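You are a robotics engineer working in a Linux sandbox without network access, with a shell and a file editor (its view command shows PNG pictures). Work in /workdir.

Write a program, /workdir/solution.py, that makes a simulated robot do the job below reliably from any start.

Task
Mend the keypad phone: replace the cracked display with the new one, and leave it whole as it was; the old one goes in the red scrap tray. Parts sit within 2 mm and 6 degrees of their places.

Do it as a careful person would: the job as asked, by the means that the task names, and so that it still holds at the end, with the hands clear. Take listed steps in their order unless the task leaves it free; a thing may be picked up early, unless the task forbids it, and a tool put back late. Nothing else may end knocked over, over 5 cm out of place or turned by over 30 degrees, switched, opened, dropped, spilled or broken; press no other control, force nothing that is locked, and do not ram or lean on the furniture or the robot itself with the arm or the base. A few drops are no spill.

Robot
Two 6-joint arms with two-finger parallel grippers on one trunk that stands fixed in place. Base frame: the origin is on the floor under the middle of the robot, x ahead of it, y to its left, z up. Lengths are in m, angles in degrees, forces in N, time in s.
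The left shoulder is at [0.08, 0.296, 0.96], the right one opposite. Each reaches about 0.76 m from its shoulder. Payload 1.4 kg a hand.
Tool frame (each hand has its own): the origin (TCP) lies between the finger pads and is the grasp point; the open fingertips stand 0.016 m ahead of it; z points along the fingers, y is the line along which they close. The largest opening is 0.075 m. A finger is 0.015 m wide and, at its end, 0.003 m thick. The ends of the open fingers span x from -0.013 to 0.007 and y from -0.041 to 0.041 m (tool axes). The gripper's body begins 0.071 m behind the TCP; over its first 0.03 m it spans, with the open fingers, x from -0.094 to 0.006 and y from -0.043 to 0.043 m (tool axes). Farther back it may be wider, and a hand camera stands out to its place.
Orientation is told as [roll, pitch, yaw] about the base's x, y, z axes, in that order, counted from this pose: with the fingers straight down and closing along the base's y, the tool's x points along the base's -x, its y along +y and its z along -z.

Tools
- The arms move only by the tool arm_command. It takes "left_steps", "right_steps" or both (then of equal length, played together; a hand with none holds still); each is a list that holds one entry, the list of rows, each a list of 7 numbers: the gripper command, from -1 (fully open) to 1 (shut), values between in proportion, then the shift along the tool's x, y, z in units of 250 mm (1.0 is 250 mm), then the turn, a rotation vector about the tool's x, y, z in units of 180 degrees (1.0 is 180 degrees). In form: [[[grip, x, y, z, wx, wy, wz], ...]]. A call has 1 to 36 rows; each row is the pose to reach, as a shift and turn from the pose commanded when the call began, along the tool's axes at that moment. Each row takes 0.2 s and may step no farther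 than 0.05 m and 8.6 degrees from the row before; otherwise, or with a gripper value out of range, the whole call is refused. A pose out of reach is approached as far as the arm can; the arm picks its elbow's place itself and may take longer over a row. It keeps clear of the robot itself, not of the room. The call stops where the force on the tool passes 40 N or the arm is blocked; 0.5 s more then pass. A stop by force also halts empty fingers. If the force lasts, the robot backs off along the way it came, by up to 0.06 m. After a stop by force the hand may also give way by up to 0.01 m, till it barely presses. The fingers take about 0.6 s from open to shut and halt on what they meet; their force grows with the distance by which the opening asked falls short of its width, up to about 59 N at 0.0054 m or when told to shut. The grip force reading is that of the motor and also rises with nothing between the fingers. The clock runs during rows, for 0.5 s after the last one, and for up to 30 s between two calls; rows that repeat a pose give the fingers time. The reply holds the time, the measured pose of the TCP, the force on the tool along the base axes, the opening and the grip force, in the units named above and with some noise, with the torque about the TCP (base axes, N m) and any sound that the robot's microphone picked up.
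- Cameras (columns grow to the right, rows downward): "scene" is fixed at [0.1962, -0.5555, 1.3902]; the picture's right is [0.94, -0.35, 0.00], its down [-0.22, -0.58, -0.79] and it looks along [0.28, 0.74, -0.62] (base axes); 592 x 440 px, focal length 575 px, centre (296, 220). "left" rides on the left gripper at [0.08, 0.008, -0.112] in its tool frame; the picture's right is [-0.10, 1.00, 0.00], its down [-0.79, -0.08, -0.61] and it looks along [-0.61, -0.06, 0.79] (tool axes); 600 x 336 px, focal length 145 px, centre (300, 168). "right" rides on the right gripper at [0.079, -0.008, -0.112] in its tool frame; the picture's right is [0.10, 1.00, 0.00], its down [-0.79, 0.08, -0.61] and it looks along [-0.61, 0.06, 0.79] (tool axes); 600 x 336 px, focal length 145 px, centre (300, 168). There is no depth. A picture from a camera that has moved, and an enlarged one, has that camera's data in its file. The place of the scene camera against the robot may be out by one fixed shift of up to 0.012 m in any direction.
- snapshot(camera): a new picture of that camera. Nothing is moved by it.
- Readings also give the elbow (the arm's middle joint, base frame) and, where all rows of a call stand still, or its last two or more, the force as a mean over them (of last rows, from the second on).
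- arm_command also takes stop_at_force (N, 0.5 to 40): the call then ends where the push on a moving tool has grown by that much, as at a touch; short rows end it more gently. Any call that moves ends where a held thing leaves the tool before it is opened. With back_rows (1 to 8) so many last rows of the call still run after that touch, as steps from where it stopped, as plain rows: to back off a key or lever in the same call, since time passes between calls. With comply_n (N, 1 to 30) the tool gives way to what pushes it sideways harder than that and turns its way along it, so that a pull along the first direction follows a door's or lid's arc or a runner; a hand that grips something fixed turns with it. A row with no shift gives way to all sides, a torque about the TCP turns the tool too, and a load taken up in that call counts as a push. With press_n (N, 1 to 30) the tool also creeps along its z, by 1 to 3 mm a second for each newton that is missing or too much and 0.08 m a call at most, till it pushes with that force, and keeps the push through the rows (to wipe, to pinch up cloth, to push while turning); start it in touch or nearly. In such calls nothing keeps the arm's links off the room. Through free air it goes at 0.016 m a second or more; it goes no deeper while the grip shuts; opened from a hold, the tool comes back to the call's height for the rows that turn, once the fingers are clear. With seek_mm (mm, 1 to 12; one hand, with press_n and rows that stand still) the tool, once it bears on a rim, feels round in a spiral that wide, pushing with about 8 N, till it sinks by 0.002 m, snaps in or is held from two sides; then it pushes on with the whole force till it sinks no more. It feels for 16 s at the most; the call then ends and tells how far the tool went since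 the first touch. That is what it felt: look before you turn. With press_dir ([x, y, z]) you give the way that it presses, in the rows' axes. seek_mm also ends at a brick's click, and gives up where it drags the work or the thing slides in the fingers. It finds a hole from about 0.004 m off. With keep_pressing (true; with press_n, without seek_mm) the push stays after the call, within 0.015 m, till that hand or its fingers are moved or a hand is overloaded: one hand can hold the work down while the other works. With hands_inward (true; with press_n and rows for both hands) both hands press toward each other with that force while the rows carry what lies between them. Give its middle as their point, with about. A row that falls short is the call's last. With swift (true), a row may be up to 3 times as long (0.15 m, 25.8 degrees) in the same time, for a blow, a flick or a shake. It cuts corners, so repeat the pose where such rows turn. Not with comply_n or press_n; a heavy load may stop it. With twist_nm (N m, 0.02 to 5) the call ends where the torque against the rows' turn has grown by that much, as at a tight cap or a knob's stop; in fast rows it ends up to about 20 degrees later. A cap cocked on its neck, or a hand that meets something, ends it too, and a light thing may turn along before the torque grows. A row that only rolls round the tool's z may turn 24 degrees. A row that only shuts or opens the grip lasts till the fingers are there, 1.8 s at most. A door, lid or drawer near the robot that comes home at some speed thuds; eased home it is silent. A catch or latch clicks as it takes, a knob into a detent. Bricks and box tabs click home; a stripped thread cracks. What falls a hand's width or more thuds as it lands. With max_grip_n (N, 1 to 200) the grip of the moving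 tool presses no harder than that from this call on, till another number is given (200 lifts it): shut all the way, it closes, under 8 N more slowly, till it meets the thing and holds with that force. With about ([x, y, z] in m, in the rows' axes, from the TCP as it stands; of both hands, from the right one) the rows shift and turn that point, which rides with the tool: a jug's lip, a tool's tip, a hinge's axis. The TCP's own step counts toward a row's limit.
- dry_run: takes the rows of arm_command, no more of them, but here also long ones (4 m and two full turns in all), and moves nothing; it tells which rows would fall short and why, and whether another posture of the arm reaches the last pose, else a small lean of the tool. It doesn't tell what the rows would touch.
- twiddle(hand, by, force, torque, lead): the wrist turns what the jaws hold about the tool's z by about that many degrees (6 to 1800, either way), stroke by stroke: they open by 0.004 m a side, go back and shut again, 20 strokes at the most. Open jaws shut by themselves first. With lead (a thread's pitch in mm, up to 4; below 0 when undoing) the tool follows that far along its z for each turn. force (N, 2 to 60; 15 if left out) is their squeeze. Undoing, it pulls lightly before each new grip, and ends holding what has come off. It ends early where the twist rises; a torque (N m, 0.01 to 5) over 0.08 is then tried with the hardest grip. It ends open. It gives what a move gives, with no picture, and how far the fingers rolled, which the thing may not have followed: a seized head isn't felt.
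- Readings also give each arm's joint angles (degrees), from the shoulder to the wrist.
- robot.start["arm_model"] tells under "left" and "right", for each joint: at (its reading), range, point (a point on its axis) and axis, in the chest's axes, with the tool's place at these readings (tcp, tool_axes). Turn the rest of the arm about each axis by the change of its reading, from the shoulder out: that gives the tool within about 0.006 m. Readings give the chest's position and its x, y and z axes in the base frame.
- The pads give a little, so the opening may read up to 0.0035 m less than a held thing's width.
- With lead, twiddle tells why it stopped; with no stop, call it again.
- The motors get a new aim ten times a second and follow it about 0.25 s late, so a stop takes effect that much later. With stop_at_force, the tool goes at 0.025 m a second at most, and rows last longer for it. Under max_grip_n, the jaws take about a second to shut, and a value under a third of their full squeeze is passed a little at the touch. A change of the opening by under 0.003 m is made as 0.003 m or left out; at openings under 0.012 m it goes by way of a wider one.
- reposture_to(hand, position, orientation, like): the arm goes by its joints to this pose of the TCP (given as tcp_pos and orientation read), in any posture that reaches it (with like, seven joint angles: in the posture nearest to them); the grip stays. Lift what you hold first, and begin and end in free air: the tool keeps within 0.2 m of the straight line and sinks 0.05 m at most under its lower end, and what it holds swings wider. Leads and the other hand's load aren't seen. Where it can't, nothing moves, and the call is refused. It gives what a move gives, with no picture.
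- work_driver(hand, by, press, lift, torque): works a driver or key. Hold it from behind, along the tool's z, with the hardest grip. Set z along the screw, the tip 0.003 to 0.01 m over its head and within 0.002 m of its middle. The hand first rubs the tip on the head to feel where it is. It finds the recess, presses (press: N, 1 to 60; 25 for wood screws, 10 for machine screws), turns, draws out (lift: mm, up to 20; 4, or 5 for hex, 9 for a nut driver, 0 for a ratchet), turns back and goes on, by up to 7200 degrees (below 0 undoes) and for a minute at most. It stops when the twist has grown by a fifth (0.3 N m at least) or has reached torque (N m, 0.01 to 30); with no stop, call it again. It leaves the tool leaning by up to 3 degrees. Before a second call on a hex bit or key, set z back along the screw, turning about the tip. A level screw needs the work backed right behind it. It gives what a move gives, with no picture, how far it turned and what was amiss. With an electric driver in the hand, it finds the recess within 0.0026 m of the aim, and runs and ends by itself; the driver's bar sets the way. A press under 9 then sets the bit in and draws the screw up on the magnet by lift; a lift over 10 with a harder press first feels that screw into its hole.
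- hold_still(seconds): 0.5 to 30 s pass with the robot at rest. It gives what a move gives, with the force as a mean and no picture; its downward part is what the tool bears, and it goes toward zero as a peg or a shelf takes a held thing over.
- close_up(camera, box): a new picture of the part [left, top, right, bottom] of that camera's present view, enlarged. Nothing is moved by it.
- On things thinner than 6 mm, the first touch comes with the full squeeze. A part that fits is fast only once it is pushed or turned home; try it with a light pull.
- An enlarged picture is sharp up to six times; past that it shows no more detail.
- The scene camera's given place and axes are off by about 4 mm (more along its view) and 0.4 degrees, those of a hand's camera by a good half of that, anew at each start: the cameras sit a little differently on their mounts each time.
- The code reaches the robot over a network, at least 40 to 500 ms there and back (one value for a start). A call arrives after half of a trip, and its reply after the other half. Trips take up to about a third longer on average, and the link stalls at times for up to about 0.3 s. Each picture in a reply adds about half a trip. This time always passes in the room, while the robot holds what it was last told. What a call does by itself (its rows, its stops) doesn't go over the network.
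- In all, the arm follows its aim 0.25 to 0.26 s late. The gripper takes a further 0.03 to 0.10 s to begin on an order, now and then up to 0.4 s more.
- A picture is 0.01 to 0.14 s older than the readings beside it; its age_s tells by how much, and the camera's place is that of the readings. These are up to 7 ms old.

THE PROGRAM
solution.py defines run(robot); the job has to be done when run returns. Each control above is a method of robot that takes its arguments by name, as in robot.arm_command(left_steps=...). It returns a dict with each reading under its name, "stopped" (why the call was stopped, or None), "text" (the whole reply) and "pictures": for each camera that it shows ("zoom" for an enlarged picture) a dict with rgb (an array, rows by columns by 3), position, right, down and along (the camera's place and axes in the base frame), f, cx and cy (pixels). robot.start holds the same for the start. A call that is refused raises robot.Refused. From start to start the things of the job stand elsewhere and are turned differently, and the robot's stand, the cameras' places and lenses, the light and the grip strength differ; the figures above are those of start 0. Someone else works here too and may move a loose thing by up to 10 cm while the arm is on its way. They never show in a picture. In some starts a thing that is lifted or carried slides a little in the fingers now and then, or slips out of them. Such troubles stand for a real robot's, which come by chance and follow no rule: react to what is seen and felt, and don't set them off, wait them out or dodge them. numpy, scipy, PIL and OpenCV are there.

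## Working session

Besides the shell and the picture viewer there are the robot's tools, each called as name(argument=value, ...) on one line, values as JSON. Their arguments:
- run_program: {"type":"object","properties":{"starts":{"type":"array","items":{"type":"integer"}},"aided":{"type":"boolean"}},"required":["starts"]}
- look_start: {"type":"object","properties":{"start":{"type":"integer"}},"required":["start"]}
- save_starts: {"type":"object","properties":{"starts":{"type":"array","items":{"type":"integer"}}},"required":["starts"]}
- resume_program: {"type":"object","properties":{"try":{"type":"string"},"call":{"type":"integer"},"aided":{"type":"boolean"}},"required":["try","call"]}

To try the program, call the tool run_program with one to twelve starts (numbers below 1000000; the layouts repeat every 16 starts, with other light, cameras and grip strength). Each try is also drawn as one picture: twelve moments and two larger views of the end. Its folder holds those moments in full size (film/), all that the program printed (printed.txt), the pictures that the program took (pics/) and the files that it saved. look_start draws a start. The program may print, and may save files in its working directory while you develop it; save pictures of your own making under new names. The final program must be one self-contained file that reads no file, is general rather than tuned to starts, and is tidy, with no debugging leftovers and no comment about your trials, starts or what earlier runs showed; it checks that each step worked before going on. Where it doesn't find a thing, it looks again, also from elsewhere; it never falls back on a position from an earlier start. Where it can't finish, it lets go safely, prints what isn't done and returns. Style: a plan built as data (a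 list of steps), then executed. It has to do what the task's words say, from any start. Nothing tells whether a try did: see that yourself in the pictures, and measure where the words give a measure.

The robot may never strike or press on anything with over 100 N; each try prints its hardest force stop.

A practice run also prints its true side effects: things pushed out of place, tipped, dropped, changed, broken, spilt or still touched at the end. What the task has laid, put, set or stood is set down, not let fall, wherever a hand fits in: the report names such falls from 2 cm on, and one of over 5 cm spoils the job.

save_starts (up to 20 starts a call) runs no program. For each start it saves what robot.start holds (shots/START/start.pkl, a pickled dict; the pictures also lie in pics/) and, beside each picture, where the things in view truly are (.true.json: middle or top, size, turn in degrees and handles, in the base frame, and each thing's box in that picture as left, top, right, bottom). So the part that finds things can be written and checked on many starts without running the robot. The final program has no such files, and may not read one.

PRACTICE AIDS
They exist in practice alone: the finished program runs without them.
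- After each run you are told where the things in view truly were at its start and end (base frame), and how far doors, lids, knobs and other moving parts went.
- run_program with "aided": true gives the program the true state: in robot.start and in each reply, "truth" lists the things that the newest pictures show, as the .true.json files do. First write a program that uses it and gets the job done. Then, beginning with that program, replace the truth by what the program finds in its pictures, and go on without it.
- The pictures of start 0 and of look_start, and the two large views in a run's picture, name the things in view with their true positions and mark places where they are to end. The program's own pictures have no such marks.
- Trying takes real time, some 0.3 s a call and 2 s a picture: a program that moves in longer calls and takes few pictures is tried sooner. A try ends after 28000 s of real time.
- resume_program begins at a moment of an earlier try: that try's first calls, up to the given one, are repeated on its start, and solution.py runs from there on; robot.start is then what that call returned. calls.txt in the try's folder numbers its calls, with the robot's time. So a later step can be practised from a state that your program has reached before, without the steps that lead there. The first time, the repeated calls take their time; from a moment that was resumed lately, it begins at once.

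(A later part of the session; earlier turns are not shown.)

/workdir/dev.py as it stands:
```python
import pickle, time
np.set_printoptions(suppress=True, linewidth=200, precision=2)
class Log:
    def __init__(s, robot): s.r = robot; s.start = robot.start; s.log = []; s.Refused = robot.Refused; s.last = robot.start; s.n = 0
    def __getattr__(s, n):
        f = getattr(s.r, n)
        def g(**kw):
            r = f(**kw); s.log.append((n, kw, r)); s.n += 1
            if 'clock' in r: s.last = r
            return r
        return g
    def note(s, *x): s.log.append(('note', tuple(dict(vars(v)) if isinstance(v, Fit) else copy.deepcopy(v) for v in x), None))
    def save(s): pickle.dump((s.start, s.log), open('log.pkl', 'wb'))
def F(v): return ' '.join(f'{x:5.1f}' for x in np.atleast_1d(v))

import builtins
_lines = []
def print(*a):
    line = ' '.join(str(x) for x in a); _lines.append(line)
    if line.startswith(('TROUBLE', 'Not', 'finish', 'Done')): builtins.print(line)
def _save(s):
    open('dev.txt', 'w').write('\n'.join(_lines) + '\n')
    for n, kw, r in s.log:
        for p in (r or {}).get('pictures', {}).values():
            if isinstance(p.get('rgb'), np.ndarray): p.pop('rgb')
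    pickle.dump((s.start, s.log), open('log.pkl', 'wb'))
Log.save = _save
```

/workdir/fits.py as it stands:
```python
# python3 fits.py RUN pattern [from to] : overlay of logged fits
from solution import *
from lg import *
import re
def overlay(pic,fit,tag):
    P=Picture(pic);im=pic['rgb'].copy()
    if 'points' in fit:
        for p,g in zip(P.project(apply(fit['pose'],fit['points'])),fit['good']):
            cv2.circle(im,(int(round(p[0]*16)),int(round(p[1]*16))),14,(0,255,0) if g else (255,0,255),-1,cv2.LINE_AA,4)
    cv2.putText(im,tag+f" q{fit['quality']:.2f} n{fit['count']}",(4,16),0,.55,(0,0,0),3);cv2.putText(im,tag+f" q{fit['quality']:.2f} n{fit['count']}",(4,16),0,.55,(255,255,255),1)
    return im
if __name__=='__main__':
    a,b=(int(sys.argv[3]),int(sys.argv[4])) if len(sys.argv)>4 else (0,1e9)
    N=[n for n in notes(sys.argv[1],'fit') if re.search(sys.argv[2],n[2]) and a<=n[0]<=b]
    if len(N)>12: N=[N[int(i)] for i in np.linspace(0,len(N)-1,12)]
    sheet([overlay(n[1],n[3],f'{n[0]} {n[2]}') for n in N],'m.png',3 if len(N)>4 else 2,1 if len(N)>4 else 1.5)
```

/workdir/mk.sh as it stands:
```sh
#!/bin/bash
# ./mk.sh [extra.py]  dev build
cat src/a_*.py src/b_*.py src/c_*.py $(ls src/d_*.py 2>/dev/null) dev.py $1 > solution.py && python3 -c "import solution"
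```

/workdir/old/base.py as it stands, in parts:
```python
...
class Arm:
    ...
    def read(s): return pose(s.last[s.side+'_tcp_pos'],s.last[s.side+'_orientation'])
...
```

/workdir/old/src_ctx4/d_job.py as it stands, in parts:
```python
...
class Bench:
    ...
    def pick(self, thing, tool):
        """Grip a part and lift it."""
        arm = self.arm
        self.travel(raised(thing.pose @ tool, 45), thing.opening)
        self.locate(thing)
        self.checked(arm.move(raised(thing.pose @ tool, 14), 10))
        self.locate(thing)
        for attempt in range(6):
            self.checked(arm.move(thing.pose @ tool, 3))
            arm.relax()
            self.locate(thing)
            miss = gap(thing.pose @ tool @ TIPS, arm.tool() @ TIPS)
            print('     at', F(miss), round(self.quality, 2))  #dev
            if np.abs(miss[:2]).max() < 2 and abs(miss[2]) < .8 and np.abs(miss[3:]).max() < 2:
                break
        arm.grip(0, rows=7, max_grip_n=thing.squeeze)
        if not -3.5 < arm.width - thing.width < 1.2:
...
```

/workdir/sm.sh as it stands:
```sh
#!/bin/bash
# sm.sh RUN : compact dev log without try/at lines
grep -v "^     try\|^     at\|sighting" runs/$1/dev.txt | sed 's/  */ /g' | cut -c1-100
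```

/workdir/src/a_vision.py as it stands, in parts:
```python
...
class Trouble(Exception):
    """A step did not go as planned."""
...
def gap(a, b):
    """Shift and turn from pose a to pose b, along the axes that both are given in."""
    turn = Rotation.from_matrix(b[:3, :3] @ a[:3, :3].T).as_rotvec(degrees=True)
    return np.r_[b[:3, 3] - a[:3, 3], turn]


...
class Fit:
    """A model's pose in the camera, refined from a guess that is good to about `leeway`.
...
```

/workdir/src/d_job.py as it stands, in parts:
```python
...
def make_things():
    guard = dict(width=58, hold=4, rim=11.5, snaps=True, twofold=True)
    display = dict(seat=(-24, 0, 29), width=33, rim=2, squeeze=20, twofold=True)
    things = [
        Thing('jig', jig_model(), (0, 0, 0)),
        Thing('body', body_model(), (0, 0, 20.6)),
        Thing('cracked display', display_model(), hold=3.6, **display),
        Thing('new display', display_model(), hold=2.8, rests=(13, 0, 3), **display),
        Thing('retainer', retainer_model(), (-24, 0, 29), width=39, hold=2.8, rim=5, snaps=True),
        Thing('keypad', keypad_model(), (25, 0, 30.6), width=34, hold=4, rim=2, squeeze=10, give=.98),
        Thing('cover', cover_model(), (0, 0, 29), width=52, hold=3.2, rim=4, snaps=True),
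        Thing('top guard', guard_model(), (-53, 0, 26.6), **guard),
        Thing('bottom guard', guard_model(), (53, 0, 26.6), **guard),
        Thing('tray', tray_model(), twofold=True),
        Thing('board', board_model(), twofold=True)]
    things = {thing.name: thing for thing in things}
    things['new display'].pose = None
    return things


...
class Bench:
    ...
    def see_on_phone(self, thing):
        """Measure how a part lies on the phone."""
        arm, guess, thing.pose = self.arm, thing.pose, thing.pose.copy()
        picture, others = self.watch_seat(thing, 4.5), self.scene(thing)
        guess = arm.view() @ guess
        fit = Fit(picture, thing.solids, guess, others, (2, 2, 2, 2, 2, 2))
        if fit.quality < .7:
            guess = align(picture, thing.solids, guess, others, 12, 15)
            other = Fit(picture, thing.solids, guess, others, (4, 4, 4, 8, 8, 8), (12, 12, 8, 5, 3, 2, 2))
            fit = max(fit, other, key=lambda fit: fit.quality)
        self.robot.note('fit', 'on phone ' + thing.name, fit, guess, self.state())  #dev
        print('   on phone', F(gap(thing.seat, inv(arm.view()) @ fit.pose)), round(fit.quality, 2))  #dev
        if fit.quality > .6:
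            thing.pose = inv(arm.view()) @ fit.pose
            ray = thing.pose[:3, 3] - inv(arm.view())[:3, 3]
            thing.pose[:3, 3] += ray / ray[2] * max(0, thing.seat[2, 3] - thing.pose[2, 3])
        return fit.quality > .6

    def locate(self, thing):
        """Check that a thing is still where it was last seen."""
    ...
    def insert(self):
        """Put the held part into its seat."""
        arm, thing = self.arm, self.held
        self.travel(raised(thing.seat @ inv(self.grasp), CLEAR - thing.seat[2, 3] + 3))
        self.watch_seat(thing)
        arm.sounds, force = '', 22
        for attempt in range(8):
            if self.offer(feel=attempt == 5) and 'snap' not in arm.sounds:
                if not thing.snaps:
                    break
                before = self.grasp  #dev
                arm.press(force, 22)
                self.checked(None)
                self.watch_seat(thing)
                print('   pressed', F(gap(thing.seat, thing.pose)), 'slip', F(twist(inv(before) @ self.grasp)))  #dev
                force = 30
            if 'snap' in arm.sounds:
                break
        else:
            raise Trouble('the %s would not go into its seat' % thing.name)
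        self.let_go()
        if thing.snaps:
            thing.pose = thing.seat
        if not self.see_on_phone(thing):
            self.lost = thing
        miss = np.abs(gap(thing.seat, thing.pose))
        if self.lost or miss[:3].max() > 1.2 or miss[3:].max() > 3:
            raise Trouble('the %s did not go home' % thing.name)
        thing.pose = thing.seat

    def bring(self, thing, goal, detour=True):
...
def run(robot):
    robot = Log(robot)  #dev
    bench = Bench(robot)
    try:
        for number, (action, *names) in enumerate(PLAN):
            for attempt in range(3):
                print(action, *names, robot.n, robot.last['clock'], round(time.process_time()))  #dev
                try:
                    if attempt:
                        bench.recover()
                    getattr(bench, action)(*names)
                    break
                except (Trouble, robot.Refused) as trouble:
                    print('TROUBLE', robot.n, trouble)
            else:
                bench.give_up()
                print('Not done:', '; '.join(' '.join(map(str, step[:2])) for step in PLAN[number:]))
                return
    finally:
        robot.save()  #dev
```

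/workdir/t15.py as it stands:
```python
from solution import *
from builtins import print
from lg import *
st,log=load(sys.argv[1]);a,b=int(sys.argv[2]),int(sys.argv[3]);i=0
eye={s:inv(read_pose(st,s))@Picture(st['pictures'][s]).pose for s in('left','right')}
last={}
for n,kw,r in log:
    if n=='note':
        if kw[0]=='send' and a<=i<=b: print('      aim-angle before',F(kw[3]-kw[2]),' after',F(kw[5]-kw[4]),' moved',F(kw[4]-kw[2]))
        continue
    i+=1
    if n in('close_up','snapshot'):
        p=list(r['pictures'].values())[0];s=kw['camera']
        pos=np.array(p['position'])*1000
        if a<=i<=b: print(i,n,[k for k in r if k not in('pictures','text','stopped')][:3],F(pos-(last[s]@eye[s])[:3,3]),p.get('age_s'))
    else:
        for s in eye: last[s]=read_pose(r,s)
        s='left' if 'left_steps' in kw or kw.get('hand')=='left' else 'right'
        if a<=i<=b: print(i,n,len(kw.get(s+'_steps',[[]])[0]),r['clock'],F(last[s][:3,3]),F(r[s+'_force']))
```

```bash
cd /workdir && ./sm.sh 031_start80 | sed -n '/put_on new/,$p'; echo; sed -n '/put_on new/,$p' runs/031_start81/dev.txt | grep -v "try\|sight"
```

```text
put_on new display 237 349.2 53
 carry new display left 0.0 0.0 180.0 3.0
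 grip 32.2 1.1 -0.1 -0.3 0.0 0.2 0.0
 pull -1.4 16 
 held 0.0 0.0 0.3 0.1 -0.6 -0.1 1.0
 offered 0.5 0.5 0.6 0.1 -0.1 -0.0 0.88 0.9 5.9
 on phone -0.1 -0.1 0.4 0.1 -0.2 0.3 0.97
put_on retainer 269 398.3 57
 carry retainer left 0.0 0.0 180.0 0.0
 not seen retainer 0.06 12 -8.1 8.9 0.1 0.0 0.0 -4.6
 not seen retainer 0.23 15 -21.1 20.9 0.1 0.2 0.0 0.3
TROUBLE 274 the retainer was not where it had been
put_on retainer 274 404.6 58
 found retainer -279.7 -96.4 0.0 0.0 0.0 0.8 0.99
 carry retainer left 0.0 0.0 180.0 0.0
 grip 38.8 0.3 -0.5 0.0 -0.4 -0.3 0.1
 pull -2.0 16 
 held -0.1 -0.0 0.3 0.0 0.5 0.1 0.9
 offered 0.7 0.3 1.1 0.3 -0.4 -0.0 0.92 0.79 7.5
 press 22 22 -7.9 4.4 22.2 snap
 pressed 0.5 -0.1 0.3 -0.2 -0.5 -0.1 slip -0.1 -0.0 0.3 0.0 0.6 0.0
 on phone 0.6 0.0 0.8 0.2 -0.8 -0.2 0.77
put_on keypad 319 465.8 65
 carry keypad left 0.0 0.0 180.0 0.0
 grip 32.8 0.4 0.3 -0.4 0.1 -0.2 0.1
 pull -1.7 16 
 held -0.1 0.0 0.1 -0.0 0.3 0.0 0.78
 offered 0.0 -0.1 0.2 0.0 0.3 -0.1 0.89 0.82 7.9
 on phone 0.2 -0.0 0.3 0.3 0.2 -0.2 0.82
put_on cover 344 498.7 68
 carry cover left 0.0 0.0 180.0 0.0
 grip 51.2 0.8 0.2 0.4 -0.3 -0.0 0.1
 pull -2.3 16 
 held 0.4 0.1 0.2 0.0 -0.4 -0.1 0.79
 offered 0.4 0.4 1.2 0.0 0.0 -0.1 0.95 0.87 4.7
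 press 22 22 -8.1 4.0 22.5 snap
 pressed 0.4 0.0 0.3 -0.2 -0.0 -0.2 slip 0.0 0.0 0.0 -0.0 0.3 0.0
 on phone -0.1 -0.0 0.3 -0.1 -0.2 -0.1 0.9
put_on top guard 372 537.6 73
 carry top guard left 0.0 0.0 0.0 0.0
 grip 57.2 0.3 -0.2 -0.0 -0.5 -0.0 0.1
 pull -2.2 16 
 held -0.4 0.0 -0.1 -0.2 1.0 0.3 0.81
 offered 0.3 0.2 1.0 -0.1 -0.3 -0.0 0.95 0.98 5.9
 press 22 22 -6.8 1.9 22.7 snap
 pressed -0.4 0.1 0.4 0.1 0.9 0.3 slip 0.1 -0.0 0.2 -0.1 -0.6 0.1
 on phone -0.2 -0.0 0.2 -0.0 0.3 0.2 1.0
put_on bottom guard 408 593.6 78
 carry bottom guard left -7.9 0.0 179.8 2.5
 grip 57.6 0.2 -0.1 -0.4 -0.0 0.0 0.2
 pull -1.8 11 
 held -0.1 -0.0 -0.6 -0.0 -1.1 -0.1 0.95
 offered 0.6 0.3 0.6 0.1 0.0 0.0 0.94 0.99 6.1
 press 22 22 -11.1 6.0 22.9 snap
 pressed 0.3 -0.1 -0.5 -0.8 -2.3 -0.4 slip -0.2 -0.0 0.1 0.1 0.1 0.2
 on phone 0.1 0.1 -0.3 -0.0 0.0 -0.1 1.0
finish 439 642.5 83

put_on new display 222 293.9 36
  carry new display left   0.0   0.0   0.0   3.0
     at    0.3   0.7  -0.3   0.0  -0.0  -0.1 1.0
   grip  32.2   0.5   1.0  -0.3   0.1  -0.1  -0.1
   pull  -2.5 11 
   held  -0.2  -0.0   0.3   0.1   0.6  -0.4 0.99
     at   -0.2  -0.7  -0.4  -0.1   0.1  -0.1 0.85
   offered   0.2  -0.3   0.1   0.2  -0.2  -0.1 0.89 0.97   8.5
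   on phone  -0.1  -0.2   0.4  -0.1   0.0   0.1 0.95
put_on retainer 250 334.4 40
  carry retainer left   0.0   0.0   0.0   0.0
     at   -0.7  -1.2  -0.3  -0.3   0.2  -0.1 0.98
   grip  38.7  -0.5  -1.4  -0.4  -0.3   0.3  -0.1
   pull  -1.9 11 
   held   0.3  -0.1  -0.0   0.1  -0.3   0.1 0.92
     at   -0.3   0.8   1.0  -0.1   0.1   0.1 0.85
   offered  -0.3   0.4   0.4  -0.1   0.2   0.1 0.85 0.84   8.7
    press 22 22  -6.4   1.6  22.5 snap
   pressed  -0.0   0.0  -0.4  -0.2   0.1   0.3 slip  -0.1   0.0   0.1   0.0  -0.2  -0.1
   on phone  -1.8   0.5   3.2  -1.1   1.4  -0.1 0.69
TROUBLE 278 the retainer did not go home
put_on retainer 278 371.6 43
  carry retainer left   0.0   0.0   0.0   0.0
   on phone  -1.4   0.4   2.7  -0.9   1.6  -0.0 0.73
   on phone  -1.3   0.4   2.1  -0.8   1.2  -0.0 0.72
   on phone  -1.8   0.6   2.5  -1.1   1.5  -0.2 0.59
TROUBLE 287 the retainer was not where it had been
put_on retainer 287 381.7 44
    not seen retainer 0.15 15   1.5   9.5  -0.1  -0.0  -0.0 -93.2
    not seen retainer 0.27 25   8.4   0.6  -0.1  -0.0  -0.0 -17.4
    not seen retainer 0.19 12   4.6   8.1  -0.9   0.1   0.1  60.2
    not seen retainer 0.02 1 -14.7  -8.9  -0.0  -0.0  -0.0 177.5
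    not seen retainer 0.01 1  -3.3  -3.6  -0.2   0.0   0.0 -119.9
    not seen retainer 0.26 26 -10.9   1.6  -0.0   0.0   0.0  -0.0
    not seen retainer 0.01 1  -2.2  14.8  -0.0  -0.0  -0.0  30.0
    not seen retainer 0.08 6   6.1  10.7   0.5   0.0  -0.0 106.8
    not seen retainer 0.02 1  -2.7 -14.0   0.0   0.0  -0.0 134.9
    not seen retainer 0.2 11   7.0  10.4   0.1   0.0   0.0  64.9
    not seen retainer 0.06 3   0.5  -1.4  -0.0  -0.0   0.0 -30.0
TROUBLE 312 the retainer was not found
Not done: put_on retainer; put_on keypad; put_on cover; put_on top guard; put_on bottom guard; finish
```

```bash
cd /workdir && python3 fits.py 031_start81 "on phone|jig" 277 284
```

```text
(no output)
```

View /workdir/m.png

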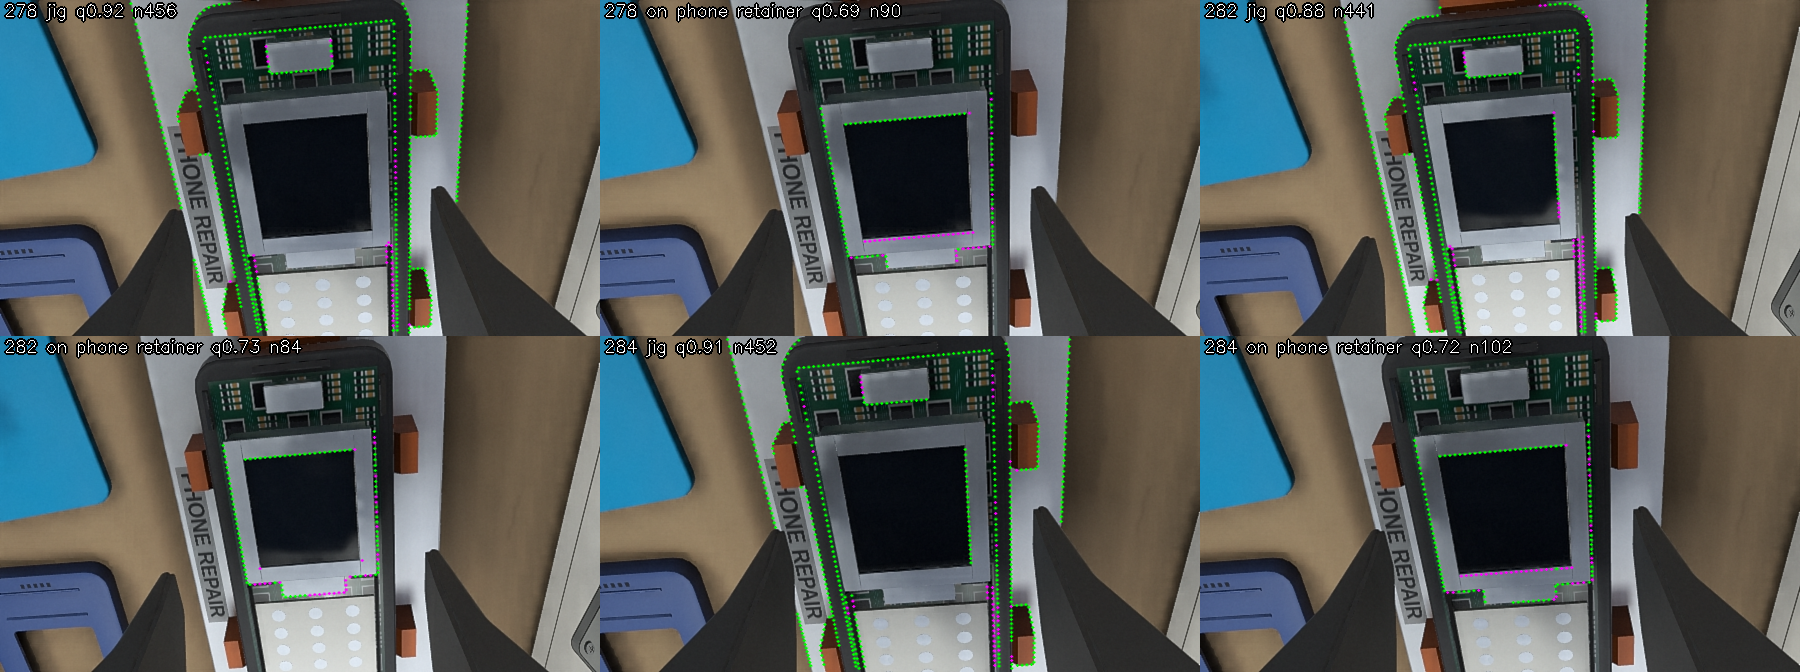

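```bash
cd /workdir && sed -n '/take_off keypad/,/take_off retainer/p;/scrap cracked/,/put_on new/p' runs/031_start83/dev.txt | sed 's/  */ /g'; python3 t15.py 031_start83 122 132 | cut -c1-150
```

```text
take_off keypad 114 165.3 28
 carry keypad left 0.0 0.0 0.0 1.4
 try -0.4 -2.0 1.2 -0.6 0.4 -0.0
 at 0.6 -0.8 2.2 -0.4 0.2 -0.1 0.78
 try 0.8 1.0 2.6 -0.1 -0.1 0.1
 try -0.9 -0.5 -1.1 -0.3 0.2 0.0
 at -0.3 -0.4 -1.1 -0.3 0.1 -0.0 0.78
 grip 40.5 0.1 0.0 -1.6 -0.2 0.0 0.0
TROUBLE 131 the fingers missed the keypad
take_off keypad 131 188.6 30
 carry keypad left 0.0 0.0 0.0 1.4
 try 0.3 -0.6 2.8 -0.2 0.1 -0.1
 try -0.7 0.3 -2.3 -0.2 0.1 0.0
 try -1.7 -1.1 -1.0 -0.2 0.2 0.1
 at -1.5 -0.3 -1.1 -0.1 0.1 0.1 0.77
 grip 40.7 -1.0 0.2 -1.7 0.0 -0.0 0.1
TROUBLE 148 the fingers missed the keypad
take_off keypad 148 210.4 31
 carry keypad left 0.0 0.0 0.0 1.3
 try -0.5 -0.7 0.8 -0.1 0.2 -0.1
 at -0.7 -1.0 0.2 -0.2 0.2 -0.1 0.77
 grip 32.8 -0.2 -0.3 0.3 -0.1 0.1 -0.1
 pull -0.6 11 
 held wide 0.7
 held 0.4 -0.1 0.2 -0.1 -0.1 -0.1 0.7
 held wide 0.71
 held wide 0.7
 held 0.2 0.0 -0.3 -0.0 0.4 -0.0 0.7
 down 0 0.3 0.8 0.1 0.0 -0.0 -0.0 -1.8 2.6 7.0
take_off retainer 172 248.4 41
scrap cracked display 198 281.8 43
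 carry cracked display right 15.7 -0.0 179.3 16.9
 try 0.2 0.5 2.3 -0.1 -0.3 -0.3
 try 0.4 -0.8 -0.8 -0.0 -0.2 -0.2
 try -1.6 2.0 2.0 0.1 -0.0 -0.2
 try -1.0 0.6 1.7 0.1 -0.0 -0.1
 try 0.7 -0.0 -0.5 0.2 -0.0 -0.1
 at 1.0 -0.7 -0.6 0.1 -0.1 -0.0 0.88
 try -0.2 0.3 1.4 0.1 0.0 -0.0
 try 1.3 -1.0 -1.8 0.0 -0.1 0.0
 grip 35.1 1.1 -0.7 -1.7 0.1 -0.1 0.0
TROUBLE 229 the fingers missed the cracked display
scrap cracked display 229 331.5 46
 carry cracked display right 15.7 -0.0 179.3 13.8
 try 1.3 0.1 -0.5 -0.1 -0.3 -0.1
 at 0.9 -0.5 -1.0 -0.1 -0.3 -0.0 0.88
 try -0.2 0.2 0.1 0.1 -0.1 0.0
 at 0.1 0.0 -0.1 -0.0 -0.1 -0.0 0.89
 grip 32.1 -0.1 0.1 -0.1 0.0 -0.1 -0.0
 pull -1.1 16 
 held 0.1 0.0 0.4 0.0 -0.4 0.1 0.95
 held 0.1 0.0 0.2 -0.1 -0.3 0.1 0.99
 down 0 1.1 -0.4 -1.9 -0.2 -0.3 0.0 -0.7 0.3 9.1
put_on new display 260 372.4 52
122 close_up ['3.19 times; it has an f, cx and cy of its own']   1.8  -0.7  -0.2 0.046
123 arm_command 3 177.7 405.6  14.5 794.0   2.1  -1.3  -1.9
      aim-angle before   0.0  -0.1   0.2  -0.4   0.1  -0.0  after  -0.2  -1.5   0.2   0.3   0.4  -0.1  moved  -0.3  -0.4   0.0   0.1   0.1   0.0
124 arm_command 4 179.1 405.9  14.8 790.4  -0.8  -0.6   1.6
      aim-angle before  -0.2  -1.5   0.2   0.3   0.4  -0.1  after  -0.2   0.9   0.4  -0.9   0.4  -0.3  moved  -0.1   0.1   0.6  -0.9  -0.0  -0.0
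125 arm_command 1 180.0 405.9  13.6 791.6  -3.5   3.0  -0.2
      aim-angle before  -0.2   0.9   0.4  -0.9   0.4  -0.3  after  -0.1  -0.2   0.4  -0.4   0.0   0.0  moved   0.1   0.1  -0.5   0.4  -0.0  -0.0
126 arm_command 3 181.2 404.8  12.9 793.4   2.0  -1.3  -1.0
      aim-angle before  -0.1  -0.2   0.4  -0.4   0.0   0.0  after   0.1  -1.4   0.2   0.5   0.4  -0.2  moved   0.2  -0.3   0.2   0.1   0.1  -0.1
127 arm_command 4 182.7 404.5  13.3 787.5  -1.4   0.6   0.6
      aim-angle before   0.1  -1.4   0.2   0.5   0.4  -0.2  after   0.2   0.6   0.5  -0.8   0.4   0.2  moved  -0.0   0.5   0.4  -0.8  -0.0   0.1
128 arm_command 1 183.5 404.2  14.2 788.2  -0.8   1.2  -0.5
      aim-angle before   0.2   0.6   0.5  -0.8   0.4   0.2  after   0.0  -0.0  -0.1  -0.3   0.0   0.1  moved  -0.1  -0.1  -0.0   0.3  -0.0  -0.1
129 close_up ['3.20 times; it has an f, cx and cy of its own']   1.8  -0.6  -0.6 0.047
130 arm_command 7 187.0 404.9  13.8 787.6  -0.6   0.1  -0.8
      aim-angle before   0.0  -0.0  -0.1  -0.3   0.0   0.1  after   0.1  -0.0  -0.2   0.1   0.0   0.0  moved  -0.0   0.0   0.1  -0.3  -0.0   0.0
131 arm_command 4 188.6 404.9  13.7 787.7  -1.4   1.5   0.0
      aim-angle before   0.1  -0.0  -0.2   0.1   0.0   0.0  after   0.1  -0.0  -0.1   0.0   0.0  -0.0  moved   0.0   0.0  -0.1   0.1   0.0   0.1
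132 reposture_to 0 189.5 404.9  13.7 787.7  -2.4   2.8   0.0
```

```bash
cd /workdir && python3 - <<'E'
p='src/d_job.py';s=open(p).read()
s=s.replace("width=34, hold=4, rim=2, squeeze=10","width=34, hold=5, rim=2, squeeze=10")
s=s.replace("fit = Fit(picture, thing.solids, guess, others, (2, 2, 2, 2, 2, 2))","fit = Fit(picture, thing.solids, guess, others, (.7, .7, .4, .7, .7, .7))")
s=s.replace('''        if thing.snaps:
            thing.pose = thing.seat
        if not self.see_on_phone(thing):
            self.lost = thing
        miss = np.abs(gap(thing.seat, thing.pose))
        if self.lost or miss[:3].max() > 1.2 or miss[3:].max() > 3:
            raise Trouble('the %s did not go home' % thing.name)
        thing.pose = thing.seat
''','''        if not thing.snaps:
            self.locate(thing)
            miss = np.abs(gap(thing.seat, thing.pose))
            if miss[:3].max() > 1.2 or miss[3:].max() > 3:
                raise Trouble('the %s did not go home' % thing.name)
        thing.pose = thing.seat
''')
s=s.replace("for attempt in range(3):\n                print(action","for attempt in range(6):\n                print(action")
open(p,'w').write(s)
E
./mk.sh
```

```text
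(no output)
```

run_program(starts=[84,85,88,91,92,93,97,98])

```text
start 84: the program ran to its end; ended at 625 s after 425 calls; force stops 0; side effects: none; picture: runs/032_start84/film.png
truly, at the start (base frame, m): new display middle [0.509, 0.215, 0.755], turned -119.0 degrees; keypad middle [0.5, 0.01, 0.775], turned -90.0 degrees; keypad phone body middle [0.5, 0.035, 0.766], turned -90.0 degrees; blue front cover middle [0.5, 0.035, 0.774], turned -90.0 degrees; yellow guard middle [0.5, 0.088, 0.773], turned -90.0 degrees; yellow guard middle [0.5, -0.018, 0.773], turned -90.0 degrees; cracked display middle [0.5, 0.059, 0.771], turned -90.0 degrees; red scrap tray inside top [0.52, -0.265, 0.744], turned -90.0 degrees; display rest board middle [0.509, 0.215, 0.746], turned -123.0 degrees; red scrap tray middle [0.52, -0.265, 0.751], turned -90.0 degrees; phone repair leaflet middle [0.688, 0.001, 0.873], turned -90.0 degrees
truly, at the end (base frame, m): new display middle [0.5, 0.059, 0.771], turned -90.0 degrees; keypad middle [0.411, 0.184, 0.745], turned -90.0 degrees; keypad phone body middle [0.5, 0.035, 0.766], turned -90.0 degrees; steel retainer middle [0.414, 0.29, 0.743], turned -90.0 degrees; blue front cover middle [0.402, 0.084, 0.744], turned -90.0 degrees; yellow guard middle [0.402, 0.234, 0.747], turned -90.0 degrees; yellow guard middle [0.501, -0.084, 0.747], turned -90.0 degrees; cracked display middle [0.524, -0.266, 0.746], turned -90.0 degrees; red scrap tray inside top [0.52, -0.265, 0.744], turned -90.0 degrees; aluminium plunger middle [0.396, -0.591, 0.781], turned -90.0 degrees; red scrap tray middle [0.52, -0.265, 0.751], turned -90.0 degrees; aluminium plunger middle [0.452, -0.591, 0.781], turned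 -90.0 degrees; display rest board middle [0.509, 0.215, 0.746], turned -123.0 degrees; aluminium plunger middle [0.396, -0.643, 0.781], turned -90.0 degrees; green cartridge middle [0.508, -0.591, 0.789], turned -90.0 degrees; aluminium plunger middle [0.452, -0.643, 0.781], turned -90.0 degrees
TROUBLE 299 the new display did not go home
TROUBLE 310 the fingers missed the new display
TROUBLE 321 the fingers missed the new display
TROUBLE 349 the new display did not go home
TROUBLE 391 the new display did not go home
TROUBLE 422 the new display did not go home
Not done: put_on new display; put_on retainer; put_on keypad; put_on cover; put_on top guard; put_on bottom guard; finish

start 85: the program ran to its end; ended at 659 s after 465 calls; force stops 0; side effects: none; picture: runs/032_start85/film.png
truly, at the start (base frame, m): new display middle [0.389, 0.213, 0.755], turned -91.0 degrees; keypad middle [0.45, -0.04, 0.775], turned -90.0 degrees; keypad phone body middle [0.45, -0.015, 0.766], turned -90.0 degrees; steel retainer middle [0.45, 0.004, 0.772], turned -90.0 degrees; blue front cover middle [0.45, -0.015, 0.774], turned -90.0 degrees; yellow guard middle [0.45, 0.038, 0.773], turned -90.0 degrees; yellow guard middle [0.45, -0.068, 0.773], turned -90.0 degrees; cracked display middle [0.45, 0.009, 0.771], turned -90.0 degrees; red scrap tray inside top [0.47, -0.315, 0.744], turned -90.0 degrees; display rest board middle [0.389, 0.213, 0.746], turned -95.0 degrees; red scrap tray middle [0.47, -0.315, 0.751], turned -90.0 degrees; phone repair leaflet middle [0.612, -0.005, 0.873], turned -92.0 degrees
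truly, at the end (base frame, m): new display middle [0.45, 0.009, 0.771], turned -90.0 degrees; keypad middle [0.45, -0.04, 0.775], turned -90.0 degrees; keypad phone body middle [0.45, -0.015, 0.766], turned -90.0 degrees; steel retainer middle [0.45, 0.004, 0.772], turned -90.0 degrees; blue front cover middle [0.45, -0.015, 0.774], turned -90.0 degrees; yellow guard middle [0.45, 0.038, 0.773], turned -90.0 degrees; yellow guard middle [0.45, -0.068, 0.773], turned -90.0 degrees; cracked display middle [0.471, -0.318, 0.746], turned -90.0 degrees; red scrap tray inside top [0.47, -0.315, 0.744], turned -90.0 degrees; display rest board middle [0.389, 0.213, 0.746], turned -95.0 degrees; red scrap tray middle [0.47, -0.315, 0.751], turned -90.0 degrees; aluminium plunger middle [0.346, -0.641, 0.781], turned -90.0 degrees; aluminium plunger middle [0.402, -0.641, 0.781], turned -90.0 degrees; green cartridge middle [0.458, -0.641, 0.789], turned -90.0 degrees; aluminium plunger middle [0.346, -0.693, 0.781], turned -90.0 degrees; aluminium plunger middle [0.402, -0.693, 0.781], turned -90.0 degrees
TROUBLE 186 the fingers missed the cracked display
TROUBLE 254 the new display did not go home
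finish 463 654.1 80

start 88: the program ran to its end; ended at 910 s after 634 calls; force stops 0; side effects: none; picture: runs/032_start88/film.png
truly, at the start (base frame, m): new display middle [0.344, 0.187, 0.755], turned -70.0 degrees; keypad middle [0.45, 0.06, 0.775], turned -90.0 degrees; keypad phone body middle [0.45, 0.085, 0.766], turned -90.0 degrees; blue front cover middle [0.45, 0.085, 0.774], turned -90.0 degrees; yellow guard middle [0.45, 0.138, 0.773], turned -90.0 degrees; yellow guard middle [0.45, 0.032, 0.773], turned -90.0 degrees; cracked display middle [0.45, 0.109, 0.771], turned -90.0 degrees; red scrap tray inside top [0.47, -0.215, 0.744], turned -90.0 degrees; display rest board middle [0.344, 0.187, 0.746], turned -74.0 degrees; phone repair leaflet middle [0.618, 0.11, 0.873], turned -94.0 degrees; red scrap tray middle [0.47, -0.215, 0.751], turned -90.0 degrees
truly, at the end (base frame, m): new display middle [0.45, 0.109, 0.771], turned -90.0 degrees; keypad middle [0.45, 0.06, 0.775], turned -90.0 degrees; keypad phone body middle [0.45, 0.085, 0.766], turned -90.0 degrees; steel retainer middle [0.45, 0.105, 0.772], turned -90.0 degrees; blue front cover middle [0.35, 0.056, 0.744], turned -90.0 degrees; yellow guard middle [0.45, 0.254, 0.747], turned -90.0 degrees; yellow guard middle [0.468, 0.226, 0.747], turned -88.0 degrees; cracked display middle [0.471, -0.216, 0.746], turned -90.0 degrees; red scrap tray inside top [0.47, -0.215, 0.744], turned -90.0 degrees; aluminium plunger middle [0.346, -0.541, 0.781], turned -90.0 degrees; display rest board middle [0.344, 0.187, 0.746], turned -74.0 degrees; aluminium plunger middle [0.402, -0.541, 0.781], turned -90.0 degrees; aluminium plunger middle [0.346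, -0.593, 0.781], turned -90.0 degrees; green cartridge middle [0.458, -0.541, 0.789], turned -90.0 degrees; aluminium plunger middle [0.402, -0.593, 0.781], turned -90.0 degrees; red scrap tray middle [0.47, -0.215, 0.751], turned -90.0 degrees
TROUBLE 427 the cover would not go into its seat
TROUBLE 511 the cover would not go into its seat
TROUBLE 561 the hand could not get there
TROUBLE 581 the hand could not get there
TROUBLE 601 the hand could not get there
TROUBLE 621 the hand could not get there
Not done: put_on cover; put_on top guard; put_on bottom guard; finish

start 91: the program ran to its end; ended at 832 s after 487 calls; force stops 0; side effects: none; picture: runs/032_start91/film.png
truly, at the start (base frame, m): new display middle [0.344, 0.187, 0.755], turned -89.0 degrees; keypad middle [0.45, 0.01, 0.775], turned -90.0 degrees; keypad phone body middle [0.45, 0.035, 0.766], turned -90.0 degrees; blue front cover middle [0.45, 0.035, 0.774], turned -90.0 degrees; yellow guard middle [0.45, 0.088, 0.773], turned -90.0 degrees; yellow guard middle [0.45, -0.018, 0.773], turned -90.0 degrees; cracked display middle [0.45, 0.059, 0.771], turned -90.0 degrees; red scrap tray inside top [0.47, -0.265, 0.744], turned -90.0 degrees; display rest board middle [0.344, 0.187, 0.746], turned -93.0 degrees; red scrap tray middle [0.47, -0.265, 0.751], turned -90.0 degrees; phone repair leaflet middle [0.628, 0.09, 0.873], turned -84.0 degrees
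truly, at the end (base frame, m): new display middle [0.45, 0.059, 0.771], turned -90.0 degrees; keypad middle [0.45, 0.01, 0.775], turned -90.0 degrees; keypad phone body middle [0.45, 0.035, 0.766], turned -90.0 degrees; steel retainer middle [0.45, 0.054, 0.772], turned -90.0 degrees; blue front cover middle [0.45, 0.035, 0.774], turned -90.0 degrees; yellow guard middle [0.45, 0.088, 0.773], turned -90.0 degrees; yellow guard middle [0.45, -0.018, 0.773], turned -90.0 degrees; cracked display middle [0.47, -0.267, 0.746], turned -90.0 degrees; red scrap tray inside top [0.47, -0.265, 0.744], turned -90.0 degrees; display rest board middle [0.344, 0.187, 0.746], turned -93.0 degrees; red scrap tray middle [0.47, -0.265, 0.751], turned -90.0 degrees; aluminium plunger middle [0.346, -0.591, 0.781], turned -90.0 degrees; aluminium plunger middle [0.402, -0.591, 0.781], turned -90.0 degrees; green cartridge middle [0.458, -0.591, 0.789], turned -90.0 degrees; aluminium plunger middle [0.346, -0.643, 0.781], turned -90.0 degrees; aluminium plunger middle [0.402, -0.643, 0.781], turned -90.0 degrees
TROUBLE 365 the keypad did not go home
finish 485 825.7 78

start 92: the program ran to its end; ended at 1064 s after 637 calls; force stops 0; side effects: none; picture: runs/032_start92/film.png
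truly, at the start (base frame, m): new display middle [0.538, 0.374, 0.755], turned -86.0 degrees; keypad middle [0.55, 0.11, 0.775], turned -90.0 degrees; keypad phone body middle [0.55, 0.135, 0.766], turned -90.0 degrees; blue front cover middle [0.55, 0.135, 0.774], turned -90.0 degrees; yellow guard middle [0.55, 0.188, 0.773], turned -90.0 degrees; yellow guard middle [0.55, 0.082, 0.773], turned -90.0 degrees; cracked display middle [0.55, 0.159, 0.771], turned -90.0 degrees; red scrap tray inside top [0.57, -0.165, 0.744], turned -90.0 degrees; display rest board middle [0.538, 0.374, 0.746], turned -90.0 degrees; red scrap tray middle [0.57, -0.165, 0.751], turned -90.0 degrees; phone repair leaflet middle [0.727, 0.186, 0.873], turned -94.0 degrees
truly, at the end (base frame, m): new display middle [0.55, 0.159, 0.771], turned -90.0 degrees; keypad middle [0.55, 0.11, 0.775], turned -90.0 degrees; keypad phone body middle [0.55, 0.135, 0.766], turned -90.0 degrees; blue front cover middle [0.55, 0.135, 0.774], turned -90.0 degrees; yellow guard middle [0.55, 0.188, 0.773], turned -90.0 degrees; yellow guard middle [0.523, 0.012, 0.747], turned -90.0 degrees; cracked display middle [0.571, -0.165, 0.746], turned 0.0 degrees; red scrap tray inside top [0.57, -0.165, 0.744], turned -90.0 degrees; aluminium plunger middle [0.446, -0.491, 0.781], turned -90.0 degrees; aluminium plunger middle [0.446, -0.543, 0.781], turned -90.0 degrees; display rest board middle [0.538, 0.374, 0.746], turned -90.0 degrees; aluminium plunger middle [0.502, -0.543, 0.781], turned -90.0 degrees; green cartridge middle [0.558, -0.491, 0.789], turned -90.0 degrees; cartridge board middle [0.53, -0.515, 0.749], turned -90.0 degrees; red cartridge middle [0.558, -0.543, 0.789], turned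 -90.0 degrees; blue cartridge middle [0.614, -0.491, 0.789], turned -90.0 degrees
TROUBLE 131 the hand could not get there
TROUBLE 204 the fingers missed the retainer
TROUBLE 216 the fingers missed the retainer
TROUBLE 499 the hand could not get there
TROUBLE 526 the hand could not get there
TROUBLE 553 the hand could not get there
TROUBLE 580 the hand could not get there
TROUBLE 607 the hand could not get there
TROUBLE 634 the hand could not get there
Not done: put_on bottom guard; finish

start 93: the program ran to its end; ended at 816 s after 470 calls; force stops 0; side effects: none; picture: runs/032_start93/film.png
truly, at the start (base frame, m): new display middle [0.406, 0.118, 0.755], turned -91.0 degrees; keypad middle [0.45, -0.09, 0.775], turned -90.0 degrees; keypad phone body middle [0.45, -0.065, 0.766], turned -90.0 degrees; blue front cover middle [0.45, -0.065, 0.774], turned -90.0 degrees; yellow guard middle [0.45, -0.012, 0.773], turned -90.0 degrees; yellow guard middle [0.45, -0.118, 0.773], turned -90.0 degrees; cracked display middle [0.45, -0.041, 0.771], turned -90.0 degrees; red scrap tray inside top [0.47, -0.365, 0.744], turned -90.0 degrees; display rest board middle [0.406, 0.118, 0.746], turned -95.0 degrees; red scrap tray middle [0.47, -0.365, 0.751], turned -90.0 degrees; phone repair leaflet middle [0.635, -0.049, 0.873], turned -90.0 degrees
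truly, at the end (base frame, m): new display middle [0.45, -0.041, 0.771], turned -90.0 degrees; keypad middle [0.45, -0.09, 0.775], turned -90.0 degrees; keypad phone body middle [0.45, -0.065, 0.766], turned -90.0 degrees; blue front cover middle [0.45, -0.065, 0.774], turned -90.0 degrees; yellow guard middle [0.45, -0.012, 0.773], turned -90.0 degrees; yellow guard middle [0.45, -0.118, 0.773], turned -90.0 degrees; cracked display middle [0.471, -0.365, 0.746], turned -90.0 degrees; red scrap tray inside top [0.47, -0.365, 0.744], turned -90.0 degrees; red scrap tray middle [0.47, -0.365, 0.751], turned -90.0 degrees; display rest board middle [0.406, 0.118, 0.746], turned -95.0 degrees; aluminium plunger middle [0.346, -0.691, 0.781], turned -90.0 degrees; aluminium plunger middle [0.402, -0.691, 0.781], turned -90.0 degrees; green cartridge middle [0.458, -0.691, 0.789], turned -90.0 degrees; aluminium plunger middle [0.346, -0.743, 0.781], turned -90.0 degrees; aluminium plunger middle [0.402, -0.743, 0.781], turned -90.0 degrees; blue cartridge middle [0.514, -0.691, 0.789], turned -90.0 degrees
finish 468 808.6 74

start 97: the program ran to its end; ended at 534 s after 405 calls; force stops 0; side effects: none; picture: runs/032_start97/film.png
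truly, at the start (base frame, m): new display middle [0.291, 0.144, 0.755], turned -80.0 degrees; keypad middle [0.4, 0.06, 0.775], turned -90.0 degrees; keypad phone body middle [0.4, 0.085, 0.766], turned -90.0 degrees; blue front cover middle [0.4, 0.085, 0.774], turned -90.0 degrees; yellow guard middle [0.4, 0.138, 0.773], turned -90.0 degrees; yellow guard middle [0.4, 0.032, 0.773], turned -90.0 degrees; cracked display middle [0.4, 0.109, 0.771], turned -90.0 degrees; red scrap tray inside top [0.42, -0.215, 0.744], turned -90.0 degrees; display rest board middle [0.291, 0.144, 0.746], turned -84.0 degrees; red scrap tray middle [0.42, -0.215, 0.751], turned -90.0 degrees; phone repair leaflet middle [0.58, 0.083, 0.873], turned -94.0 degrees; light switch rocker middle [0.684, 0.35, 1.193], turned to 7.0 degrees (shut -7.0, open 7.0)
truly, at the end (base frame, m): new display middle [0.4, 0.109, 0.771], turned -90.0 degrees; keypad middle [0.4, 0.06, 0.775], turned -90.0 degrees; keypad phone body middle [0.4, 0.085, 0.766], turned -90.0 degrees; blue front cover middle [0.4, 0.085, 0.774], turned -90.0 degrees; yellow guard middle [0.4, 0.138, 0.773], turned -90.0 degrees; yellow guard middle [0.4, 0.032, 0.773], turned -90.0 degrees; cracked display middle [0.418, -0.217, 0.746], turned -90.0 degrees; red scrap tray inside top [0.42, -0.215, 0.744], turned -90.0 degrees; aluminium plunger middle [0.296, -0.541, 0.781], turned -90.0 degrees; aluminium plunger middle [0.352, -0.541, 0.781], turned -90.0 degrees; green cartridge middle [0.408, -0.541, 0.789], turned -90.0 degrees; aluminium plunger middle [0.296, -0.593, 0.781], turned -90.0 degrees; red scrap tray middle [0.42, -0.215, 0.751], turned -90.0 degrees; display rest board middle [0.291, 0.144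, 0.746], turned -84.0 degrees; aluminium plunger middle [0.352, -0.593, 0.781], turned -90.0 degrees; blue cartridge middle [0.464, -0.541, 0.789], turned -90.0 degrees
truly, parts that move: light switch rocker turns from -7 (shut) to 7 (open) degrees: 7 at the start, 7 to 7 on the way, 7 at the end
TROUBLE 278 the keypad was not where it had been
finish 403 529.1 65

start 98: the program ran to its end; ended at 604 s after 401 calls; force stops 0; side effects: none; picture: runs/032_start98/film.png
truly, at the start (base frame, m): new display middle [0.278, 0.222, 0.755], turned -68.0 degrees; keypad middle [0.4, 0.06, 0.775], turned -90.0 degrees; keypad phone body middle [0.4, 0.085, 0.766], turned -90.0 degrees; steel retainer middle [0.4, 0.104, 0.772], turned -90.0 degrees; blue front cover middle [0.4, 0.085, 0.774], turned -90.0 degrees; yellow guard middle [0.4, 0.138, 0.773], turned -90.0 degrees; yellow guard middle [0.4, 0.032, 0.773], turned -90.0 degrees; cracked display middle [0.4, 0.109, 0.771], turned -90.0 degrees; red scrap tray inside top [0.42, -0.215, 0.744], turned -90.0 degrees; display rest board middle [0.278, 0.222, 0.746], turned -72.0 degrees; red scrap tray middle [0.42, -0.215, 0.751], turned -90.0 degrees; phone repair leaflet middle [0.578, 0.081, 0.873], turned -87.0 degrees
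truly, at the end (base frame, m): new display middle [0.4, 0.109, 0.771], turned -90.0 degrees; keypad middle [0.4, 0.06, 0.775], turned -90.0 degrees; keypad phone body middle [0.4, 0.085, 0.766], turned -90.0 degrees; steel retainer middle [0.4, 0.104, 0.772], turned -90.0 degrees; blue front cover middle [0.4, 0.085, 0.774], turned -90.0 degrees; yellow guard middle [0.4, 0.138, 0.773], turned -90.0 degrees; yellow guard middle [0.4, 0.032, 0.773], turned -90.0 degrees; cracked display middle [0.422, -0.214, 0.746], turned -90.0 degrees; red scrap tray inside top [0.42, -0.215, 0.744], turned -90.0 degrees; display rest board middle [0.278, 0.222, 0.746], turned -72.0 degrees; aluminium plunger middle [0.296, -0.541, 0.781], turned -90.0 degrees; aluminium plunger middle [0.352, -0.541, 0.781], turned -90.0 degrees; green cartridge middle [0.408, -0.541, 0.789], turned -90.0 degrees; red scrap tray middle [0.42, -0.215, 0.751], turned -90.0 degrees; aluminium plunger middle [0.296, -0.593, 0.781], turned -90.0 degrees; aluminium plunger middle [0.352, -0.593, 0.781], turned -90.0 degrees
finish 399 598.5 65
```

```bash
cd /workdir; ./sm.sh 032_start84 | sed -n '/put_on new/,$p' | head -50; python3 fits.py 032_start84 "on phone" 290 430
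```

```text
put_on new display 248 391.6 64
 carry new display left 0.0 0.0 180.0 3.7
 grip 32.1 0.6 1.7 -0.1 0.1 -0.0 -0.0
 pull -2.3 16 
 held 0.2 -0.0 -0.4 -0.1 -0.2 -0.1 0.99
 offered 1.0 1.1 0.5 0.3 -0.1 -0.1 0.86 0.89 8.0
 on phone 1.3 0.4 1.5 0.3 -0.2 0.3 0.7
TROUBLE 299 the new display did not go home
put_on new display 299 462.4 69
 carry new display left 0.0 0.0 180.0 1.1
 on phone 1.2 0.4 1.5 0.4 -0.1 0.6 0.71
 on phone 1.2 0.4 0.4 0.1 -2.0 0.9 0.91
 on phone 1.2 0.4 0.4 0.1 -1.9 0.9 0.94
 grip 35.4 -0.4 -0.5 -0.8 0.1 0.3 -0.2
TROUBLE 310 the fingers missed the new display
put_on new display 310 478.8 71
 carry new display left 0.0 0.0 180.0 0.7
 on phone 1.2 0.4 0.3 0.0 -2.1 0.9 0.95
 on phone 1.2 0.4 0.3 0.0 -2.0 0.9 0.98
 on phone 1.2 0.4 0.4 0.0 -1.9 0.9 0.96
 grip 35.4 -1.2 -0.0 -0.8 0.1 0.1 0.1
TROUBLE 321 the fingers missed the new display
put_on new display 321 494.2 72
 carry new display left 0.0 0.0 180.0 0.7
 on phone 1.2 0.4 0.3 0.0 -2.1 0.9 0.94
 on phone 1.2 0.4 0.4 0.0 -2.0 0.9 0.92
 on phone 1.2 0.4 0.4 0.0 -1.9 0.9 0.96
 grip 32.1 0.1 -0.3 0.3 -0.1 0.0 0.2
 pull -2.0 21 
 held 0.3 -0.0 0.5 0.0 -0.2 -0.1 0.9
 offered 0.8 0.4 0.7 -0.0 -0.0 -0.1 0.85 0.94 5.7
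 on phone 2.0 2.0 1.4 -0.1 -0.3 -0.3 0.84
TROUBLE 349 the new display did not go home
put_on new display 349 526.9 76
 carry new display left 0.0 0.0 180.0 1.9
 on phone 2.0 2.0 1.3 -0.1 -0.4 -0.3 0.84
 on phone 2.0 2.0 1.3 -0.1 -0.3 -0.3 0.83
 on phone 2.0 2.0 1.4 -0.0 -0.1 -0.3 0.86
 on phone 2.0 2.0 1.4 -0.0 -0.1 -0.3 0.87
 grip 32.1 -0.1 -1.7 -0.7 -0.1 -0.0 0.1
 pull -1.3 16 
 held 0.1 0.0 -0.4 0.1 -2.1 0.2 0.93
 offered 1.0 1.0 0.5 0.3 -0.4 -0.0 0.85 0.89 6.9
 on phone 1.3 0.4 1.5 0.4 -0.4 0.4 0.7
TROUBLE 391 the new display did not go home
put_on new display 391 578.4 81
 carry new display left 0.0 0.0 180.0 1.0
 on phone 1.2 0.4 1.4 0.4 -0.4 0.7 0.77
 on phone 1.2 0.3 1.3 0.4 -0.4 0.9 0.76
 on phone 1.2 0.3 1.0 0.3 -0.8 1.0 0.71
```

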